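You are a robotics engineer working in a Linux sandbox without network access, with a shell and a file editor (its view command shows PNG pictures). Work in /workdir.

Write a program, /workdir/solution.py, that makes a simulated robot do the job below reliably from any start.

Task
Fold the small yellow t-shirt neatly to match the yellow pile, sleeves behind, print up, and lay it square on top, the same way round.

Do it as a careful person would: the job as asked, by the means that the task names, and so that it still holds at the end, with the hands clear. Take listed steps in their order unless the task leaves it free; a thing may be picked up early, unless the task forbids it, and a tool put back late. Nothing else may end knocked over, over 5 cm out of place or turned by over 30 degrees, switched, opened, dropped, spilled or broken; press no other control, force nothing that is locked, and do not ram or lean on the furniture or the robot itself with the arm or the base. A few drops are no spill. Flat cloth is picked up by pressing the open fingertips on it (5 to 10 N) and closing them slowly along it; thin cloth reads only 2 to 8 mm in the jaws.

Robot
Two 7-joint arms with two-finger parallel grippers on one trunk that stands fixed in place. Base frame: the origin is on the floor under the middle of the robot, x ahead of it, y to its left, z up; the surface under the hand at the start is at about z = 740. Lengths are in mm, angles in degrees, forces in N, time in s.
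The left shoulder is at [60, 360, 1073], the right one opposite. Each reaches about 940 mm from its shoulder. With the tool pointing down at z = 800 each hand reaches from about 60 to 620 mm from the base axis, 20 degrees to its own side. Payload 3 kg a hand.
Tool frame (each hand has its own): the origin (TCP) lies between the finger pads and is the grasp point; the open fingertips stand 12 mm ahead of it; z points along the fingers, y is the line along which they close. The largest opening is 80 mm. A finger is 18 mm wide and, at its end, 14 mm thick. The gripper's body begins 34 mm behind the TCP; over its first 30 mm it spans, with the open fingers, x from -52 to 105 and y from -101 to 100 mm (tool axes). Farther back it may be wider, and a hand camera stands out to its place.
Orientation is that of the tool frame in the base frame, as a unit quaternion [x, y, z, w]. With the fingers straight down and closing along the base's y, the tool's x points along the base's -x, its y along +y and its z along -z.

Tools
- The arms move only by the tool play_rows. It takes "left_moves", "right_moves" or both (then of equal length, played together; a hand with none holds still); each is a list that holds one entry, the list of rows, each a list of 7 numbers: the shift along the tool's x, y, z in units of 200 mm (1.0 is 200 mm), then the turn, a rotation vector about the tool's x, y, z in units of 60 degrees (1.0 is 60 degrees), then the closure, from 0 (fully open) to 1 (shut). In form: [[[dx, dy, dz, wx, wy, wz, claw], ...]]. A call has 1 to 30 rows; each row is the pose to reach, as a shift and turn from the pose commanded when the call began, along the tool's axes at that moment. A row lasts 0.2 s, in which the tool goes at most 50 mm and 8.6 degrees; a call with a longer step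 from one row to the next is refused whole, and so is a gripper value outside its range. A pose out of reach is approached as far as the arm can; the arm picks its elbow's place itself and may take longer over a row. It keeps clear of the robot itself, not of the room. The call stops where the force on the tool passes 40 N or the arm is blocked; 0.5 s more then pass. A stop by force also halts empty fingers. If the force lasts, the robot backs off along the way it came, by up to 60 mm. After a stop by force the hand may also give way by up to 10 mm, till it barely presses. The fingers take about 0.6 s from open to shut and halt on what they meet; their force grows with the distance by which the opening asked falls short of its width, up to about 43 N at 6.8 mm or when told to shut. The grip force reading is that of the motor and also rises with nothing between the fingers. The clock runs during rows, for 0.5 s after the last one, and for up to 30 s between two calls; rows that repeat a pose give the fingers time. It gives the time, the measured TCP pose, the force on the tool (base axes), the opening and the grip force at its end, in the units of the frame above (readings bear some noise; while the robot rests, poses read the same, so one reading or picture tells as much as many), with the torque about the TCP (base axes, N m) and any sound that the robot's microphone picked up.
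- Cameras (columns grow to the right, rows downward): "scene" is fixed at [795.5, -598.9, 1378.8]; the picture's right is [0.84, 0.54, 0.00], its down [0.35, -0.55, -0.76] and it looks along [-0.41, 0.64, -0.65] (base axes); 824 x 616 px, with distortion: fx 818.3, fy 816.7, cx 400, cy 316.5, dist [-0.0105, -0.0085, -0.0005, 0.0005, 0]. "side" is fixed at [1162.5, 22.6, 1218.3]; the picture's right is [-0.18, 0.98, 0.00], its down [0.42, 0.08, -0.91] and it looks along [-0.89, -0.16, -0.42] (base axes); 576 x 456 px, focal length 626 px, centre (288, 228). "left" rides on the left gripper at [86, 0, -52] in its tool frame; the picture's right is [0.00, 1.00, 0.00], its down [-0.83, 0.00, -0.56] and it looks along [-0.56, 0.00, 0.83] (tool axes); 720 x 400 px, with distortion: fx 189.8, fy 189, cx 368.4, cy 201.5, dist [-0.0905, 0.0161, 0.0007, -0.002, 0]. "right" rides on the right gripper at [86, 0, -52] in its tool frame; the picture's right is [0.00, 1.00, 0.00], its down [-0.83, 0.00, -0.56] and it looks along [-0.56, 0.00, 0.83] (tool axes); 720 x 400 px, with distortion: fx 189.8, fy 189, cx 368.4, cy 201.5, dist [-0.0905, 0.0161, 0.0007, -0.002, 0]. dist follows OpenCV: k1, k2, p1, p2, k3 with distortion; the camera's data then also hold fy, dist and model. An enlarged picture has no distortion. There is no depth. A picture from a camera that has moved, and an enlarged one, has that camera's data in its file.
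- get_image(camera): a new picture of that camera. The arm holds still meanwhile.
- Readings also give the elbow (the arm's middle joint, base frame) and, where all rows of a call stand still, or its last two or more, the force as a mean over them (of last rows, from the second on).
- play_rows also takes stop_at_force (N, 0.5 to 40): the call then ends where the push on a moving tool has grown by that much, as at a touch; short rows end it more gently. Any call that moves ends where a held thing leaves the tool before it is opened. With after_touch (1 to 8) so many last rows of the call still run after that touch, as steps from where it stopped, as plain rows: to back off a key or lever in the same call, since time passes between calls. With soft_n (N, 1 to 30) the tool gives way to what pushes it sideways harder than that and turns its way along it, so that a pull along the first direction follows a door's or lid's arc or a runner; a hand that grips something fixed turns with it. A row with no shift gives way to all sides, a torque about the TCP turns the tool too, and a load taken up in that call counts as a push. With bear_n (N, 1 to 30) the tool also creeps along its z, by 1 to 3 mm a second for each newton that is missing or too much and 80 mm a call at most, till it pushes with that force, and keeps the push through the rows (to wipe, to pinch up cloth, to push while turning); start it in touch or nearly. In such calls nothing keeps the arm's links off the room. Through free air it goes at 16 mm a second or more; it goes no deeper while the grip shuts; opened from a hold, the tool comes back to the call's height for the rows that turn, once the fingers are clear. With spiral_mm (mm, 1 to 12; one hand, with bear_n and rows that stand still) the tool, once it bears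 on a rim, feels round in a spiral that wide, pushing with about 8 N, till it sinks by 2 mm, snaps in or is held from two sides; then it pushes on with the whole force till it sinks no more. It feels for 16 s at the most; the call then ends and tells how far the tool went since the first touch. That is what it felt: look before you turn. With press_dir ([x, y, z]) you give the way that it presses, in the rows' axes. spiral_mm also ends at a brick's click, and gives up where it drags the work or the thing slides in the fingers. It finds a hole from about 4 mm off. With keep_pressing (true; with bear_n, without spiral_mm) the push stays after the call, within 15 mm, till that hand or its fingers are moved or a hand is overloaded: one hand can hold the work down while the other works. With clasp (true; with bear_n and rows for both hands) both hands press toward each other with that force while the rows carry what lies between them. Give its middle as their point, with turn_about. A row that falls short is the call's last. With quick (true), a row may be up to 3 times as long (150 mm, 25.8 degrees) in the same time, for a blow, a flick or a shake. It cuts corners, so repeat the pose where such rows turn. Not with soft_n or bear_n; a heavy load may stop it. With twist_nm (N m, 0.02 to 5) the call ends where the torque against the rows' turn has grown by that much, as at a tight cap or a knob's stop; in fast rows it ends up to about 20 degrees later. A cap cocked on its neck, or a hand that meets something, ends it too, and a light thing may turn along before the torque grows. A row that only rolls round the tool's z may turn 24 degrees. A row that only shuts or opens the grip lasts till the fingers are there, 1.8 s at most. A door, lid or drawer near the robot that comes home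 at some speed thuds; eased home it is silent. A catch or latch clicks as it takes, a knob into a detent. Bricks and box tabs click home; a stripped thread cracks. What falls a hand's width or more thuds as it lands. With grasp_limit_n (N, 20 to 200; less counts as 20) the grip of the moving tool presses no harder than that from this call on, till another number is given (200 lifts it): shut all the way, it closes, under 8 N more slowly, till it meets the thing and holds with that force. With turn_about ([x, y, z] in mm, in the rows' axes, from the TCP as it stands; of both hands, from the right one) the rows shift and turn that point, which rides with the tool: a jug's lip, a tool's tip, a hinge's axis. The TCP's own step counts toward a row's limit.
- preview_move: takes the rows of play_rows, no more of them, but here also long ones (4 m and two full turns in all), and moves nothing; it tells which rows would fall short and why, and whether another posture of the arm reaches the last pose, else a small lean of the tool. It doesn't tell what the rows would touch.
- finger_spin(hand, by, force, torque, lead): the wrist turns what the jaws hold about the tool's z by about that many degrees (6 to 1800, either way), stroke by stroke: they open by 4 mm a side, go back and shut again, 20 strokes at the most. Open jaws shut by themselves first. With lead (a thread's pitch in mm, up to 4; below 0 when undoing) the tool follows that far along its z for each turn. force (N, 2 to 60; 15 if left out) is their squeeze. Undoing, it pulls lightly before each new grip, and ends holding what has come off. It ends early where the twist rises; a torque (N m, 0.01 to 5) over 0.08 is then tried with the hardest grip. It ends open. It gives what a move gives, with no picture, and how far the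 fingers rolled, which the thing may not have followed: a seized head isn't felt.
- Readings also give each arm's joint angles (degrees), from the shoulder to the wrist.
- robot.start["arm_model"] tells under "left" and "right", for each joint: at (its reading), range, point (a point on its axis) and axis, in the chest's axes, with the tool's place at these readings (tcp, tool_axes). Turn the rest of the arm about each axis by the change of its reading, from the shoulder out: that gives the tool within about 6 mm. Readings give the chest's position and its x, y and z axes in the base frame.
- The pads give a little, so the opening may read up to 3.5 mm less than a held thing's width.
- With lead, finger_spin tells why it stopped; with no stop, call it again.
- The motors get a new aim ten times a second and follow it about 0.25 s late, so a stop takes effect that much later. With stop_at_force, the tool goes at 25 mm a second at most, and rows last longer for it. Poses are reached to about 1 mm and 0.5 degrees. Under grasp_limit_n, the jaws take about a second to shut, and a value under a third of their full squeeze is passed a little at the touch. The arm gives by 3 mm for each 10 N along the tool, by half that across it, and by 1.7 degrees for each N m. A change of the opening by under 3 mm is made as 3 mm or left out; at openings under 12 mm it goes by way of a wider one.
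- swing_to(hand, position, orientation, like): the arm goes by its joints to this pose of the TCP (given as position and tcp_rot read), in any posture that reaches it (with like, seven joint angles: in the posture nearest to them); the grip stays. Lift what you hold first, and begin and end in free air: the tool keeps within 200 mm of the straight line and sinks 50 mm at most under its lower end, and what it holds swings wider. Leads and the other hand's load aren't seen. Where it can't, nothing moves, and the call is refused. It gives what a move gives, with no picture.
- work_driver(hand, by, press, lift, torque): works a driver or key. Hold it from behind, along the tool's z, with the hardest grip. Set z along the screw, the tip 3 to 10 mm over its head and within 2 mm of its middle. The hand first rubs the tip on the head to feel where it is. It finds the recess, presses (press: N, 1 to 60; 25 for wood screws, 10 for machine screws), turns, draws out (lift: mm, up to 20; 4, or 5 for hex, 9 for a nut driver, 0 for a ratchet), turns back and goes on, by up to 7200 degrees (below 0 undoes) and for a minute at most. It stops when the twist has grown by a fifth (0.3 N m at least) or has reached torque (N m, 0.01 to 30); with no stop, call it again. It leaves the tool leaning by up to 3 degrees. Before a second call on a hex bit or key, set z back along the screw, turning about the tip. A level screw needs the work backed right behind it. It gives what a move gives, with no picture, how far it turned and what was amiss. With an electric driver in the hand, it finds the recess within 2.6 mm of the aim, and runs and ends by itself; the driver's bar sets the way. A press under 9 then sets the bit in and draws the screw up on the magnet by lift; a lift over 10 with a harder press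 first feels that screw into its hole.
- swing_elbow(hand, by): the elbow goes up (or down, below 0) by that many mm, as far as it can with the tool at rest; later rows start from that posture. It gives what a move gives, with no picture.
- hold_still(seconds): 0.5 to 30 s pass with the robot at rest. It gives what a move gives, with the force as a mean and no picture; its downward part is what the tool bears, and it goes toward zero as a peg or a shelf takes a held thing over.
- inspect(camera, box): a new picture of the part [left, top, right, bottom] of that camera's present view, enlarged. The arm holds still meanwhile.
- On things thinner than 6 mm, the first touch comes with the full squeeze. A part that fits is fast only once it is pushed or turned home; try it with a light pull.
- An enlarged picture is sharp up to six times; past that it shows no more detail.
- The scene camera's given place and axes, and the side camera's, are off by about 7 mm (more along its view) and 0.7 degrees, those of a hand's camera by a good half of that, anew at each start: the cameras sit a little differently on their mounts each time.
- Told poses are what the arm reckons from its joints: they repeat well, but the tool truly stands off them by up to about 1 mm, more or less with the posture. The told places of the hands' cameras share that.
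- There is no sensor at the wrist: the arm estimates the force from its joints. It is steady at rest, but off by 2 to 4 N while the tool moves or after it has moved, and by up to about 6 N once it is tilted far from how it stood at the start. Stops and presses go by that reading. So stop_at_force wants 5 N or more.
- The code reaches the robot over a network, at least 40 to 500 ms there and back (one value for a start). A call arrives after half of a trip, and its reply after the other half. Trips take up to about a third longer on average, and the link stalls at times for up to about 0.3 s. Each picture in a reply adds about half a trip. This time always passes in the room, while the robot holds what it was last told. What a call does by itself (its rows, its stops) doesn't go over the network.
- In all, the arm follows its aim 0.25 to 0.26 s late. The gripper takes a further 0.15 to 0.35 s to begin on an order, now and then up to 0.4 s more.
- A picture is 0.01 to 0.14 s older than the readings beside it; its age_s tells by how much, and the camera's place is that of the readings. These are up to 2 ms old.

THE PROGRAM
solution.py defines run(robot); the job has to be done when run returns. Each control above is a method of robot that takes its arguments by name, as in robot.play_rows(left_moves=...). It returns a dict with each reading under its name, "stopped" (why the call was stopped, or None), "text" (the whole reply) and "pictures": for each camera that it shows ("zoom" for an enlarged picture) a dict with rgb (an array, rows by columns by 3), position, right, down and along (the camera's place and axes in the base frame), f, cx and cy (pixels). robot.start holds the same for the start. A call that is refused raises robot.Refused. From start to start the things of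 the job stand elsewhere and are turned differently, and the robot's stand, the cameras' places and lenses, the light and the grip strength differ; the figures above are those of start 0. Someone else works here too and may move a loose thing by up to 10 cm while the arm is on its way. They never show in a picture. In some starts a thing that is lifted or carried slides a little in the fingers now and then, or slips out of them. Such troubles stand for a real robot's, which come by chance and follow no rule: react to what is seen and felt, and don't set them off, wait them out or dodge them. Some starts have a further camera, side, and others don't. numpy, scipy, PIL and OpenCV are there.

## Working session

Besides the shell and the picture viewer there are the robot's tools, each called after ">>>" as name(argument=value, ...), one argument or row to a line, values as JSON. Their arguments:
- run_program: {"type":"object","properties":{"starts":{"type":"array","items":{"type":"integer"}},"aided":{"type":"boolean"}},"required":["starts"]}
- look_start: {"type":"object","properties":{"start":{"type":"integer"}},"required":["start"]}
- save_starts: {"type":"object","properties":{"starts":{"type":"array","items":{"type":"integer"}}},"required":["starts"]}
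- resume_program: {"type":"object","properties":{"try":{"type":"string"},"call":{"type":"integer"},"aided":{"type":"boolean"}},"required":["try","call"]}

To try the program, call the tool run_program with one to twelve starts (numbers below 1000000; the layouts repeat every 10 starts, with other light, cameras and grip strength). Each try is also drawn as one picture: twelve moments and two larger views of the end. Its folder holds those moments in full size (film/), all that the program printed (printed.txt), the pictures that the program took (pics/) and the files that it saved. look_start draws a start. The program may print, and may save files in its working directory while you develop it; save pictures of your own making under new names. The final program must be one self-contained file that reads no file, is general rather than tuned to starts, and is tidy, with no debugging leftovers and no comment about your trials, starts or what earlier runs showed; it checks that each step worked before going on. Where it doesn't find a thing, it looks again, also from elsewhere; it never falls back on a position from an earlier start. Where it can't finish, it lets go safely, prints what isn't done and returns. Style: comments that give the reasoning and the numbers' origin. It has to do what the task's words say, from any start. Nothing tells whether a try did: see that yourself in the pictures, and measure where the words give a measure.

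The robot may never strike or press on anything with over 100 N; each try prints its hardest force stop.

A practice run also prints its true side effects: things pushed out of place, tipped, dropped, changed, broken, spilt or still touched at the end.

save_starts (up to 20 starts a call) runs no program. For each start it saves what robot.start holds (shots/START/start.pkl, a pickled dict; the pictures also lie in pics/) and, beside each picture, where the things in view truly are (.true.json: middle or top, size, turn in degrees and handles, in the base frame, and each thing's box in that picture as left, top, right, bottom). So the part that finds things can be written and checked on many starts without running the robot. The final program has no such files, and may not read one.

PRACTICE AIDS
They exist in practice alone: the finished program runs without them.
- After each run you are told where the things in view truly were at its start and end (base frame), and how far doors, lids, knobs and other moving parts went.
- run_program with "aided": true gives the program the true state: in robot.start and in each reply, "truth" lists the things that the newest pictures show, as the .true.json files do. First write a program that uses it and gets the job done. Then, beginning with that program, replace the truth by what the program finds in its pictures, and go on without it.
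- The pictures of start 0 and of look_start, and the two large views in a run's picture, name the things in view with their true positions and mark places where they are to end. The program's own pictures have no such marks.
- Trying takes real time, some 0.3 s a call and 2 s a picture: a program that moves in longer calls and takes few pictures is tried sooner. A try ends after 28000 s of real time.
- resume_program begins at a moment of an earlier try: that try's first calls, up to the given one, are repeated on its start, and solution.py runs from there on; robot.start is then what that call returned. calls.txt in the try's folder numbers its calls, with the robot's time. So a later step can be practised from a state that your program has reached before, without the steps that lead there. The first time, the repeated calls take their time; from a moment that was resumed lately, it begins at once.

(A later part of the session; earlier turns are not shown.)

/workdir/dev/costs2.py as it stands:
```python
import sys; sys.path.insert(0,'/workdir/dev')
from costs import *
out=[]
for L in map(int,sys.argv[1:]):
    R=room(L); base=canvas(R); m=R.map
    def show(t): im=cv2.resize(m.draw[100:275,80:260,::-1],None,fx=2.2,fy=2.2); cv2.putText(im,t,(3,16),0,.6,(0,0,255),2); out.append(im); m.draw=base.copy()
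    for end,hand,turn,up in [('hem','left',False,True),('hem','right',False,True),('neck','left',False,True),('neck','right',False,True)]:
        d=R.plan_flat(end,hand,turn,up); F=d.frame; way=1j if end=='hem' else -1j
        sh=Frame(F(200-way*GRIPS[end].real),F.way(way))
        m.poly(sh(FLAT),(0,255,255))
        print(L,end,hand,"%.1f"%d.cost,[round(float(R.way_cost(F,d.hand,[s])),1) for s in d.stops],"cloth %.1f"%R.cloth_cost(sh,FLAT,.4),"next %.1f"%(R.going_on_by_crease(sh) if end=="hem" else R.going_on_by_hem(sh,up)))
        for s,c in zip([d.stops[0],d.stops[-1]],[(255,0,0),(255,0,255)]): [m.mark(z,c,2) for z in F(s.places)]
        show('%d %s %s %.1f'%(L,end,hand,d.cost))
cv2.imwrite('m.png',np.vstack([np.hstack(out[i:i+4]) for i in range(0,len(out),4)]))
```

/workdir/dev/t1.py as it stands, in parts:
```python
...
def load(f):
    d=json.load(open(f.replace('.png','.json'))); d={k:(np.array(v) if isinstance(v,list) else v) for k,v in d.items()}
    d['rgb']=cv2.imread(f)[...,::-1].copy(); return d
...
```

```bash
cd /workdir; cat dev/costs.py | head -30; python3 dev/costs2.py 3 6
```

```text
import sys,os,glob; sys.path.insert(0,'/workdir/dev'); os.chdir('/workdir/w')
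import numpy as np, cv2, vis, main as M
from main import *
def room(L):
    D=f'/workdir/runs/017_start{170+L}/pics/'; P=[vis.load(f) for f in sorted(glob.glob(D+'00[1-9]_*t.png')+glob.glob(D+'01[0-2]_*t.png'))[:4]]
    l=[x for x in open(D+'../log.txt') if x.startswith('pile')][0].split(); pile=Frame(complex(l[1]),cis(float(l[2])))
    return Room([Top(p,650+150j,850,0,5) for p in P],pile,42)
def canvas(R):
    m=R.map; d=m.draw.copy(); d[R.to_things<0]=(255,0,0); d[abs(R.to_edge)<4]=(0,255,0)
    for h,c in zip(HANDS,[(255,255,255),(0,0,0)]):
        for r in (830,900): d[abs(abs(m.places-SHOULDER[h])-r)<2.5]=c
    m.draw=d; return d.copy()
if __name__=='__main__':
  out=[]
  for L in map(int,sys.argv[1:]):
    R=room(L); base=canvas(R); m=R.map
    def show(t): im=cv2.resize(m.draw[100:275,80:260,::-1],None,fx=2.2,fy=2.2); cv2.putText(im,t,(3,16),0,.6,(0,0,255),2); out.append(im); m.draw=base.copy()
    for hand in HANDS:
      for sign in (1,-1):
        d=R.plan_drape(hand,sign); F=d.frame
        m.poly(F(mirrored([-13+82j,402+82j])-165j),(0,255,255)); m.mark(F(-165j),(0,255,255))
        mid=-2j*crease_at(WAIST)
        print(L,hand,sign,'%.1f'%d.cost,[round(float(R.way_cost(F,hand,[s])),1) for s in d.stops],'cloth %.1f waist %.1f'%(R.cloth_cost(F,mid+mirrored([-10+90j,400+85j]),4),R.waist_cost([F(WAIST+mid)+s*62j*F.axis for s in (-1,1)])))
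        for s,c in zip(d.stops[0:3:2]+d.stops[-1:],[(255,0,0),(0,0,255),(255,0,255)]): [m.mark(z,c,2) for z in F(s.places)]
        show('%d %s %d %.1f'%(L,hand,sign,d.cost))
  cv2.imwrite('m.png',np.vstack([np.hstack(out[i:i+4]) for i in range(0,len(out),4)]))
3 hem left 20.4 [1.2, 1.2, 2.0, 3.3] cloth 6.6 next 8.5
3 hem right 27.1 [0.2, 0.2, 715.1, 14.3] cloth 3.7 next 8.9
3 neck left 8.6 [0.3, 0.3, 1.4, 2.4] cloth 2.2 next 0.8
3 neck right 16.4 [0.2, 0.2, 2.3, 1.5] cloth 7.3 next 17404.6
6 hem left 10.6 [0.8, 0.9, 0.9, 1.1] cloth 5.3 next 3.5
6 hem right 26.9 [5.5, 2.6, 326.7, 13.9] cloth 4.4 next 2.2
6 neck left 9.1 [0.2, 0.2, 0.1, 1.6] cloth 5.6 next 1.2
6 neck right 13.6 [0.2, 0.2, 2.8, 2.0] cloth 3.2 next 142.1
```

```bash
cd /workdir; cat > /tmp/a.py <<'EOF'
import pickle
H,N=pickle.load(open('/workdir/w/hn.pkl','rb')); B={}
for n in N:
    f=n[3]-1.5*n[4]
    if n[:2] not in B or f<B[n[:2]][0]: B[n[:2]]=(f,n)
for f,n in sorted(B.values()):
    if 2.2<f<3.8: print('%s %-8s %-4s d %3.0f flaw %4.1f band %d area %.2f dot %5.2f body %.2f'%(('OK ' if n[2]<35 else 'bad',)+n))
EOF
python3 /tmp/a.py
```

```text
OK  203-135  neck d   8 flaw  2.3 band 0 area 0.71 dot  1.00 body 1.00
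OK  173-334  ends d   6 flaw  2.3 band 0 area 0.68 dot -0.61 body 1.00
OK  183-421  ends d   5 flaw  2.3 band 0 area 0.66 dot -0.70 body 0.95
OK  209-71   ends d   7 flaw  2.4 band 0 area 0.65 dot -0.77 body 1.00
OK  192-319  ends d  19 flaw  2.4 band 0 area 0.58 dot -0.63 body 0.91
OK  193-80   ends d   9 flaw  2.5 band 0 area 0.32 dot -0.84 body 0.49
OK  203-164  neck d   3 flaw  2.7 band 0 area 0.53 dot  1.00 body 1.00
OK  198-195  neck d  13 flaw  2.7 band 0 area 0.95 dot  1.00 body 1.00
OK  191-275  ends d   6 flaw  2.9 band 0 area 0.64 dot -0.91 body 1.00
OK  192-140  ends d  11 flaw  3.0 band 0 area 0.65 dot -0.70 body 1.00
bad 190-205  neck d  98 flaw  3.0 band 0 area 0.78 dot  0.97 body 0.97
bad 208-200  hem  d 110 flaw  4.6 band 1 area 0.71 dot  0.83 body 0.83
bad 195-382  neck d 115 flaw  3.2 band 0 area 0.96 dot  0.98 body 0.97
bad 191-310  neck d  99 flaw  3.2 band 0 area 0.96 dot  0.98 body 0.97
OK  194-240  ends d  10 flaw  3.4 band 0 area 0.63 dot -0.75 body 1.00
bad 200-78   ends d 176 flaw  3.5 band 0 area 0.45 dot -0.70 body 0.91
bad 202-85   ends d 174 flaw  3.5 band 0 area 0.41 dot -0.70 body 0.74
bad 156-211  ends d 353 flaw  3.5 band 0 area 0.39 dot -0.92 body 0.61
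OK  196-179  neck d   6 flaw  3.5 band 0 area 0.69 dot  1.00 body 1.00
OK  201-127  neck d  25 flaw  3.6 band 0 area 0.53 dot  1.00 body 1.00
OK  167-301  ends d  11 flaw  3.6 band 0 area 0.61 dot -0.75 body 1.00
OK  194-328  neck d  34 flaw  3.6 band 0 area 0.78 dot  0.98 body 0.95
bad 202-297  ends d 112 flaw  3.7 band 0 area 0.58 dot -0.82 body 1.00
bad 192-409  ends d 128 flaw  3.7 band 0 area 0.57 dot  1.00 body 0.88
bad 178-201  ends d 311 flaw  3.7 band 0 area 0.52 dot -0.96 body 0.98
bad 201-243  neck d  98 flaw  3.7 band 0 area 0.55 dot  0.95 body 0.86
bad 204-177  neck d 119 flaw  3.8 band 0 area 0.42 dot -0.80 body 0.96
```

```bash
cd /workdir; wc -l dev/main.py; sed -n 1,420p dev/main.py
```

```text
1493 dev/main.py
"""Fold the yellow t-shirt like those on the yellow pile and lay it on top of them.

1. Open it out.  What hangs lowest from any grip is a corner, so a few regrasps end with
   two opposite corners in the hands.  Laid down by these, the shirt shows its shoulders or
   its hem.  Hung by the shoulders and then by the hem, it comes to lie flat, print up.
2. Fold the sides.  Pinched at both ends of one lengthwise fold and draped to and fro, it
   becomes a strip with the print up and both sleeves behind.
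3. Fold it in half.  Picked up across its middle and trailed onto the pile, the hem half
   ends under the collar half.
Each step ends with a look, and what is seen decides the next one.

Places on the table are complex numbers x + iy, directions are complex numbers of length 1,
and heights count from the table top.  Lengths are in mm, angles in degrees.
"""
from collections import namedtuple
from contextlib import suppress
from functools import lru_cache
from itertools import product

import cv2
import numpy as np
from scipy import ndimage
from scipy.optimize import least_squares
from scipy.spatial.transform import Rotation
import os, re, time  #D
np.set_printoptions(precision=1, suppress=True, linewidth=220)  #D
_LOG = open('log.txt', 'w'); _N = [0]  #D
START = int((re.findall(r'start(\d+)', os.getcwd()) or [0])[-1])  #D
def log(*a): print(*[np.round(v, 2) if isinstance(v, (float, complex)) else v for v in a], file=_LOG, flush=True)  #D
def save(name, rgb): _N[0] += 1; cv2.imwrite('v%02d_%s.jpg' % (_N[0], name), np.ascontiguousarray(rgb[..., ::-1]))  #D

# The robot, from its description.
HANDS = ('left', 'right')
OTHER = {'left': 'right', 'right': 'left'}
SIDE = {'left': 1, 'right': -1}
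SHOULDER = {'left': 60 + 360j, 'right': 60 - 360j}
TABLE = 740.0
SHOULDER_HEIGHT = 1073.0 - TABLE
CAMERA_AT = np.array([86.0, 0.0, -52.0])
CAMERA_AXES = np.array([[0, 1, 0], [-0.826, 0, -0.563], [-0.563, 0, 0.826]])
# Distance from shoulder to wrist within which the elbow keeps off the ends of its range.
STRETCH = (225, 707)
# Turn of the hand against the arm's direction that the last joint allows, less 15 degrees.
YAW_RANGE = {'left': (-194, 104), 'right': (-104, 194)}

# The shirt's measures as u + iv: u runs from the back of the neck to the hem, v across.
COLLAR, SHOULDER_SEAM = -13 + 51j, 28 + 135j
SLEEVE_TIP, CUFF_END, ARMPIT, HEM_CORNER = 90 + 245j, 163 + 192j, 150 + 152j, 402 + 150j
BAND = 122                     # u of the middle of the print's red line
# Where the lengthwise folds lie, at the u where they are held.  The strip spreads by about 30
# on its way to the pile, most at the hem, so it is made that much narrower than the pile.
CREASES = np.array([50 + 79j, 382 + 73j])
# Where the cloth leaves fingers that hold an end: 20 in from its rim, and what the pinch takes up.
GRIPS = {'neck': 57 + 116j, 'hem': HEM_CORNER - 30 - 16j}
WAIST = 211                    # u of the cross fold: the pile's length, less the collar's points
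# A folded shirt of the pile, about its middle: its red line, its size and its thickness.
PILE_BAND, PILE_LENGTH, PILE_WIDTH, LAYER = 27, 222, 183, 21

APART = 16                     # lean by which two hands make room for each other's wrists
FEASIBLE = 7                   # a plan that costs more breaks a limit of the arms or the table
TIME_LIMIT = 1500              # s; no new attempt is begun after this
TIME_LIMIT = 420  #D


class Mishap(Exception):
    """A step didn't work out; the shirt is opened out anew."""


class Lost(Mishap):
    """No part of the shirt shows beside the pile."""


# ---------------------------------------------------------------------------- geometry

def cis(angle):
    return np.exp(1j * np.radians(angle))


def deg(z):
    return np.angle(z, deg=True)


def unit(z):
    return z / (np.abs(z) + 1e-9)


def dot(a, b):
    return (a * np.conj(b)).real


def wall(excess, scale):
    """A cost that is 1 at a limit and grows e-fold with each `scale` past it."""
    return np.exp(np.minimum(excess / scale, 40))


def mirrored(half):
    """The closed outline of which these points are one half."""
    half = np.array(half, complex)
    return np.concatenate([half, np.conj(half[::-1])])


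def pair(place):
    return np.array([place, np.conj(place)])


def convex_hull(places):
    return cv2.convexHull(np.float32(np.column_stack([places.real, places.imag])))[:, 0] @ [1, 1j]


def along_outline(corners, step):
    return np.concatenate([np.linspace(a, b, int(abs(b - a) / step) + 1, endpoint=False)
                           for a, b in zip(corners, np.roll(corners, -1))])


def crease_at(u):
    return np.interp(u, CREASES.real, CREASES.imag)


def clipped(points, least=-np.inf, most=np.inf):
    return np.real(points) + 1j * np.clip(np.imag(points), least, most)


FLAT = mirrored([-2 + 15j, -5 + 36j, COLLAR, -5 + 59j, SHOULDER_SEAM, SLEEVE_TIP, CUFF_END, ARMPIT, HEM_CORNER])
FOLDED = mirrored([-95 + 15j, -108 + 49j, -99 + 58j, -87 + 88j, 97 + 87j, 107 + 76j])


class Frame:
    """Axes on the table: an origin and the direction of u; v is to its left, or with sign -1 its right."""

    def __init__(self, origin, axis, sign=1):
        self.origin, self.axis, self.sign = origin, axis, sign

    def __call__(self, local):
        return self.origin + self.axis * (local if self.sign > 0 else np.conj(local))

    def way(self, local):
        return self(local) - self.origin

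    def local(self, place):
        local = (place - self.origin) / self.axis
        return local if self.sign > 0 else np.conj(local)


# ---------------------------------------------------------------------------- the arms

def tool_axes(yaw, lean):
    """Fingers down and turned by yaw, then pointing toward `lean` by its length in degrees.

    They close along i * cis(yaw), and the camera is on the side -cis(yaw).
    """
    tilt = Rotation.from_rotvec([lean.imag, -lean.real, 0], degrees=True)
    return (tilt * Rotation.from_euler('z', yaw, degrees=True)).as_matrix() @ np.diag([-1.0, 1, -1])


def posture(hand, place, height, lean):
    """The distance from shoulder to wrist, and the wrist's bend, with the elbow up.

    The wrist is 207 behind the TCP and 88 off its axis; upper arm and forearm measure 327 and 393.
    """
    tilt = np.radians(np.abs(lean))
    level, up = np.sin(tilt) * unit(lean), -np.cos(tilt)
    away, rise = SHOULDER[hand] - place + 207 * level, SHOULDER_HEIGHT - height + 207 * up
    axial = dot(away, level) + rise * up
    line = -axial + 1j * (np.sqrt(np.abs(away) ** 2 + rise ** 2 - axial ** 2) - 88)
    length = np.abs(line)
    at_wrist = np.degrees(np.arccos(np.clip((393 ** 2 - 327 ** 2 + length ** 2) / (2 * 393 * length), -1, 1)))
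    return length, deg(line) - at_wrist - 12


def overstretch(hand, place, height, lean):
    """By how many mm a pose is beyond the elbow's range, or the wrist's, which ends at -33 degrees."""
    length, bend = posture(hand, place, height, lean)
    return np.max([length - STRETCH[1], STRETCH[0] - length, 3 * (-24 - bend)], axis=0)


def spin(hand, place, lean):
    """The sideways lean of a low hand whose wrist is about straight, which makes the forearm spin."""
    return np.abs((lean / unit(place - SHOULDER[hand])).imag) / (1 + wall(posture(hand, place, 13, lean)[1] - 5, 4))


def allowed_yaw(hand, place, yaw):
    return np.clip(yaw, *(deg(place - SHOULDER[hand]) + np.array(YAW_RANGE[hand])))


# A way point of two hands that hold the cloth between them; speed is in mm a row.
Stop = namedtuple('Stop', 'places heights lean gap speed', defaults=(0, 0, 25))


def to(place=np.nan, height=np.nan, yaw=np.nan, lean=np.nan, gap=np.nan):
    """A way point of one hand; what is left out stays as it is."""
    return np.array([place, height, yaw, lean, gap], complex)


def balls(hand, place, height, lean, yaw=None):
    """An arm with its elbow up, as balls (place, height, radius) that include a margin.

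    The forearm bulges to its left at the wrist, and its other end sways.  With a yaw, the
    gripper's body is added.
    """
    tilt = np.radians(np.abs(lean))
    back, up = -np.sin(tilt) * unit(lean), np.cos(tilt)
    out = unit(place + 207 * back - SHOULDER[hand])
    wrist, level = place + 207 * back - 88 * out, height + 207 * up + 88 * dot(back, out)
    forearm, rise = 0.75 * (SHOULDER[hand] - wrist), 630 - level
    parts = [(place + 110 * back, height + 110 * up, 66), (place + 237 * back, height + 237 * up, 50),
             (wrist, level, 84), (wrist + 36j * out, level, 84),
             (wrist + 36j * out + 0.3 * forearm, level + 0.3 * rise, 70), (wrist + 0.6 * forearm, level + 0.6 * rise, 80)]
    if yaw is not None:
        parts += [(place + 60 * back + cis(yaw) * side, height + 60 * up, 45) for side in (70j, -70j, -80)]
    return parts


def clearance(left, right):
    """Room between the two arms; each is given by the arguments of `balls`."""
    return np.min([np.hypot(np.abs(a - b), height_a - height_b) - radius_a - radius_b
                   for a, height_a, radius_a in balls('left', *left)
                   for b, height_b, radius_b in balls('right', *right)], axis=0)


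def parked(hand):
    """Out of the other arm's way and above all that stands on the table."""
    return to(SHOULDER[hand] + 450 * cis(55 * SIDE[hand]), 330, 55 * SIDE[hand], 0)


def within_reach(hand, place):
    return SHOULDER[hand] + unit(place - SHOULDER[hand]) * np.clip(abs(place - SHOULDER[hand]), 380, 820)


def viewing(hand, target, height):
    """The pose that has the camera over the target, or as near to that as the arm gets."""
    distance, outward = abs(target - SHOULDER[hand]), unit(target - SHOULDER[hand])
    radius = np.clip(distance, 300, 560)
    # The fingers hide the far rim of the picture, so its middle aims 17 degrees past the
    # target; the camera itself looks 34 degrees ahead of the fingers.
    lean = (np.degrees(np.arctan2(distance - radius, height)) - 17) * outward
    x, y, z = tool_axes(deg(outward), lean) @ CAMERA_AT
    return to(SHOULDER[hand] + radius * outward - complex(x, y), height - z, deg(outward), lean, 80)


class Arms:
    """Plays way points as rows and keeps track of the commanded poses and of what is held."""

    def __init__(self, robot):
        self.robot, self.reading = robot, robot.start
        if 't' not in self.reading: self.reading = robot.hold_still(seconds=.5)  #D
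        self.pose, self.axes, self.holding = {}, {}, set()
        for hand in HANDS:
            self.pose[hand] = to(yaw=0, gap=self.reading[hand + '_width'])
            self.pose[hand][2] = deg(complex(*self.reading[hand + '_position'][:2]) - SHOULDER[hand]) + SIDE[hand] * self.reading[hand + '_joint angles'][6]  #D
            self.take_reading(hand)

    def place(self, hand):
        return self.pose[hand][0]

    def height(self, hand):
        return self.pose[hand][1].real

    def yaw(self, hand):
        return self.pose[hand][2].real

    def has_cloth(self, hand):
        """Shut on nothing the jaws read 0, on one layer 2 mm."""
        return self.reading[hand + '_width'] > 1

    def take_stock(self):
        """After a call that broke off, go by what the jaws read."""
        self.holding = {hand for hand in HANDS if 1 < self.reading[hand + '_width'] < 25}
        for hand in HANDS:
            self.pose[hand][4] = 0 if hand in self.holding else max(40, self.reading[hand + '_width'])

    def take_reading(self, hand):
        x, y, z = self.reading[hand + '_position']
        axes = Rotation.from_quat(self.reading[hand + '_tcp_rot']).as_matrix()
        lean = unit(complex(*axes[:2, 2])) * np.degrees(np.arccos(min(1, -axes[2, 2])))
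        upright = tool_axes(0, lean).T @ axes
        yaw = self.yaw(hand) + deg(complex(upright[0, 0], -upright[1, 0]) / cis(self.yaw(hand)))
        self.pose[hand] = to(complex(x, y), z - TABLE, yaw, lean, self.pose[hand][4])
        self.axes[hand] = axes

    @staticmethod
    def reachable_axes(hand, pose):
        """The pose's axes, leaning out or in by as much as it takes to reach its place."""
        place, height, yaw, lean = pose[0], pose[1].real, pose[2].real, pose[3]
        far = posture(hand, place, height, lean)[0] > np.mean(STRETCH)
        leans = lean + (1 if far else -1) * unit(place - SHOULDER[hand]) * np.arange(90)
        # Near the table the hand's body, 105 from its axis, limits the lean.
        leans = leans[np.abs(leans) <= max(abs(lean), min(60, 28 + height / 4))]
        lean = leans[np.argmin(np.maximum(overstretch(hand, place, height, leans), 0))]
        return tool_axes(allowed_yaw(hand, place, yaw), lean)

    def steps(self, ways, speeds):
        """Cut the ways into steps that a row allows (50 mm and 8.6 degrees), both hands abreast."""
        pose, axes, steps = dict(self.pose), dict(self.axes), []
        for k in range(max(map(len, ways.values()))):
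            start = dict(pose)
            goal = {hand: np.where(np.isnan(way[k]), pose[hand], way[k]) if k < len(way) else pose[hand]
                    for hand, way in ways.items()}
            change = np.abs([goal[hand] - pose[hand] for hand in ways])
            if change.max() < 1.2:
                continue
            count = np.ceil(max(np.hypot(change[:, 0], change[:, 1]).max() / speeds[min(k, len(speeds) - 1)],
                                np.hypot(change[:, 2], change[:, 3]).max() / 8, 1))
            for progress in np.arange(1, count + 1) / count:
                aim = {hand: self.between(hand, start[hand], goal[hand], progress) for hand in ways}
                turn = {hand: Rotation.from_matrix(axes[hand].T @ self.reachable_axes(hand, aim[hand]))
                        for hand in ways}
                parts = int(max(max(np.degrees(turn[hand].magnitude()) / 8.4,
                                    np.linalg.norm((aim[hand] - pose[hand])[:2]) / 49.8) for hand in ways)) + 1
                for share in np.arange(1, parts + 1) / parts:
                    steps.append({hand: (pose[hand] + share * (aim[hand] - pose[hand]),
                                         axes[hand] @ Rotation.from_rotvec(share * turn[hand].as_rotvec()).as_matrix())
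                                  for hand in ways})
                for hand in ways:
                    pose[hand], axes[hand] = steps[-1][hand]
        return steps

    def between(self, hand, start, goal, progress):
        """A pose on the straight line; a hand that moves alone bends it round its shoulder."""
        pose = start + progress * (goal - start)
        if len(self.holding) < 2:
            away = np.array([start[0], goal[0], pose[0]]) - SHOULDER[hand]
            pose[0] = SHOULDER[hand] + unit(away[2]) * max(abs(away[2]), min(430, *np.abs(away[:2])))
        return pose

    def would_meet(self, steps):
        """Whether these steps leave the arms no room, and less than they have now."""
        poses = [self.pose]
        for step in steps:
            poses.append({hand: step[hand][0] if hand in step else poses[-1][hand] for hand in HANDS})
        poses = [np.array([pose[hand] for pose in poses]).T for hand in HANDS]
        room = clearance(*[(pose[0], pose[1].real, pose[3], pose[2].real) for pose in poses])
        if room.min() < 25: log('   room', room.min(), room.argmin(), len(room))  #D
        return room.min() < min(0, room[0] - 5)

    def row(self, hand, pose, axes):
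        change = pose - self.pose[hand]
        shift = self.axes[hand].T @ [change[0].real, change[0].imag, change[1].real]
        turn = Rotation.from_matrix(self.axes[hand].T @ axes).as_rotvec(degrees=True)
        return [float(v) for v in (*shift / 200, *turn / 60, np.clip(1 - pose[4].real / 80, 0, 1))]

    def play(self, steps, **options):
        try:
            self.reading = self.robot.play_rows(
                **{hand + '_moves': [[self.row(hand, *step[hand]) for step in steps]] for hand in steps[0]}, **options)
        except self.robot.Refused as refusal:
            raise Mishap(str(refusal)) from None

    def feel_down(self, hand, height):
        """Sink toward a height until the fingers meet something."""
        self.play(self.steps({hand: [to(height=height)]}, (6,)), stop_at_force=6)
        self.take_reading(hand)
        log('  felt', self.height(hand), self.reading['stopped'], self.reading[hand + '_wrist_force'])  #D

    def move(self, speeds=(48,), **ways):
        """Lead each hand through its way points; speeds are in mm a row, one for each leg.

        Hands that would meet on the way go one after the other, if possible in the order given.
        """
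        steps = self.steps(ways, speeds)
        if steps and self.would_meet(steps):
            if len(ways) == 2 and len(self.holding) < 2:
                for order in (list(ways), list(ways)[::-1]):
                    if not self.would_meet([step for hand in order for step in self.steps({hand: ways[hand]}, speeds)]):
                        for hand in order:
                            self.move(speeds, **{hand: ways[hand]})
                        return
            raise Mishap('the arms would meet')
        for first in range(0, len(steps), 30):
            for hand in ways:
                self.raise_elbow(hand)
            chunk = steps[first:first + 30]
            self.play(chunk)
            for hand in ways:
                self.pose[hand], self.axes[hand] = chunk[-1][hand]
            log('  t=%.1f (%d rows)' % (self.reading['t'], len(chunk)), *[f"{h[0].upper()} {np.round(self.reading[h + '_position'])} y{self.yaw(h):.0f} w{self.reading[h + '_width']} F{np.round(self.reading[h + '_wrist_force']).astype(int).tolist()} j3 {self.reading[h + '_joint angles'][2]:.0f} e{((complex(*self.reading[h + '_elbow'][:2]) - SHOULDER[h]) / unit(self.place(h) - SHOULDER[h])).imag:.0f}" for h in ways])  #D
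            self.settle(ways)

    def settle(self, hands):
        """Check that these hands are where they were sent, and still hold what they held."""
        trouble = self.reading['stopped']
        if self.reading['t'] > TIME_LIMIT + 40: raise SystemExit  #D
        for hand in hands:
            x, y, z = self.reading[hand + '_position']
            miss = np.hypot(abs(complex(x, y) - self.place(hand)), z - TABLE - self.height(hand))
            if miss > 4: log('   MISS', hand, miss, self.pose[hand])  #D
            if miss > 4 or self.reading['stopped']:
                self.take_reading(hand)
            if miss > 25:
                trouble = trouble or f'the {hand} arm fell short'
            if self.pose[hand][4].real > 10:
                self.holding.discard(hand)
        if trouble: log('   TEXT', [l for l in self.reading['text'].split('\n') if not l.startswith(('left_', 'right_', 'chest', 't:'))])  #D
        for hand in [hand for hand in self.holding if not self.has_cloth(hand)]:
            self.holding.discard(hand)
            trouble = f'the cloth slipped out of the {hand} hand'
        if trouble:
            raise Mishap(trouble)

    def raise_elbow(self, hand):
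        """Row by row an elbow wanders sideways, until the arm is in its own way."""
        elbow = complex(*self.reading[hand + '_elbow'][:2]) - SHOULDER[hand]
        wrist = self.place(hand) - 207 * complex(*self.axes[hand][:2, 2]) - SHOULDER[hand]
        if abs(dot(elbow, 1j * unit(wrist))) > 120 and self.height(hand) > 25:
            self.reading = self.robot.swing_elbow(hand=hand, by=200)
            log('  t=%.1f ELBOW' % self.reading['t'], hand, dot(elbow, 1j * unit(wrist)), dot(complex(*self.reading[hand + '_elbow'][:2]) - SHOULDER[hand], 1j * unit(wrist)), self.reading[hand + '_position'], self.reading['stopped'])  #D

    def approach(self, goals, fresh=False):
        """Ways for empty hands, up and over to poses well above the table, in the order given.

        An arm whose third joint has wound up (or that has far to turn, or is wanted `fresh`) is
        swung there at once, into a plain posture.
        """
        ways = {}
        for hand, goal in goals.items():
            if fresh or abs(self.reading[hand + '_joint angles'][2]) > 42 or abs(goal[2] - self.yaw(hand)) > 125:
                self.move(**ways, **{hand: [self.rise(hand)]})
                ways = {arrived: [to(), to()] for arrived in ways}
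                self.swing(hand, np.where(np.isnan(goal), self.pose[hand], goal))
            ways[hand] = [self.rise(hand), goal]
        return ways
```

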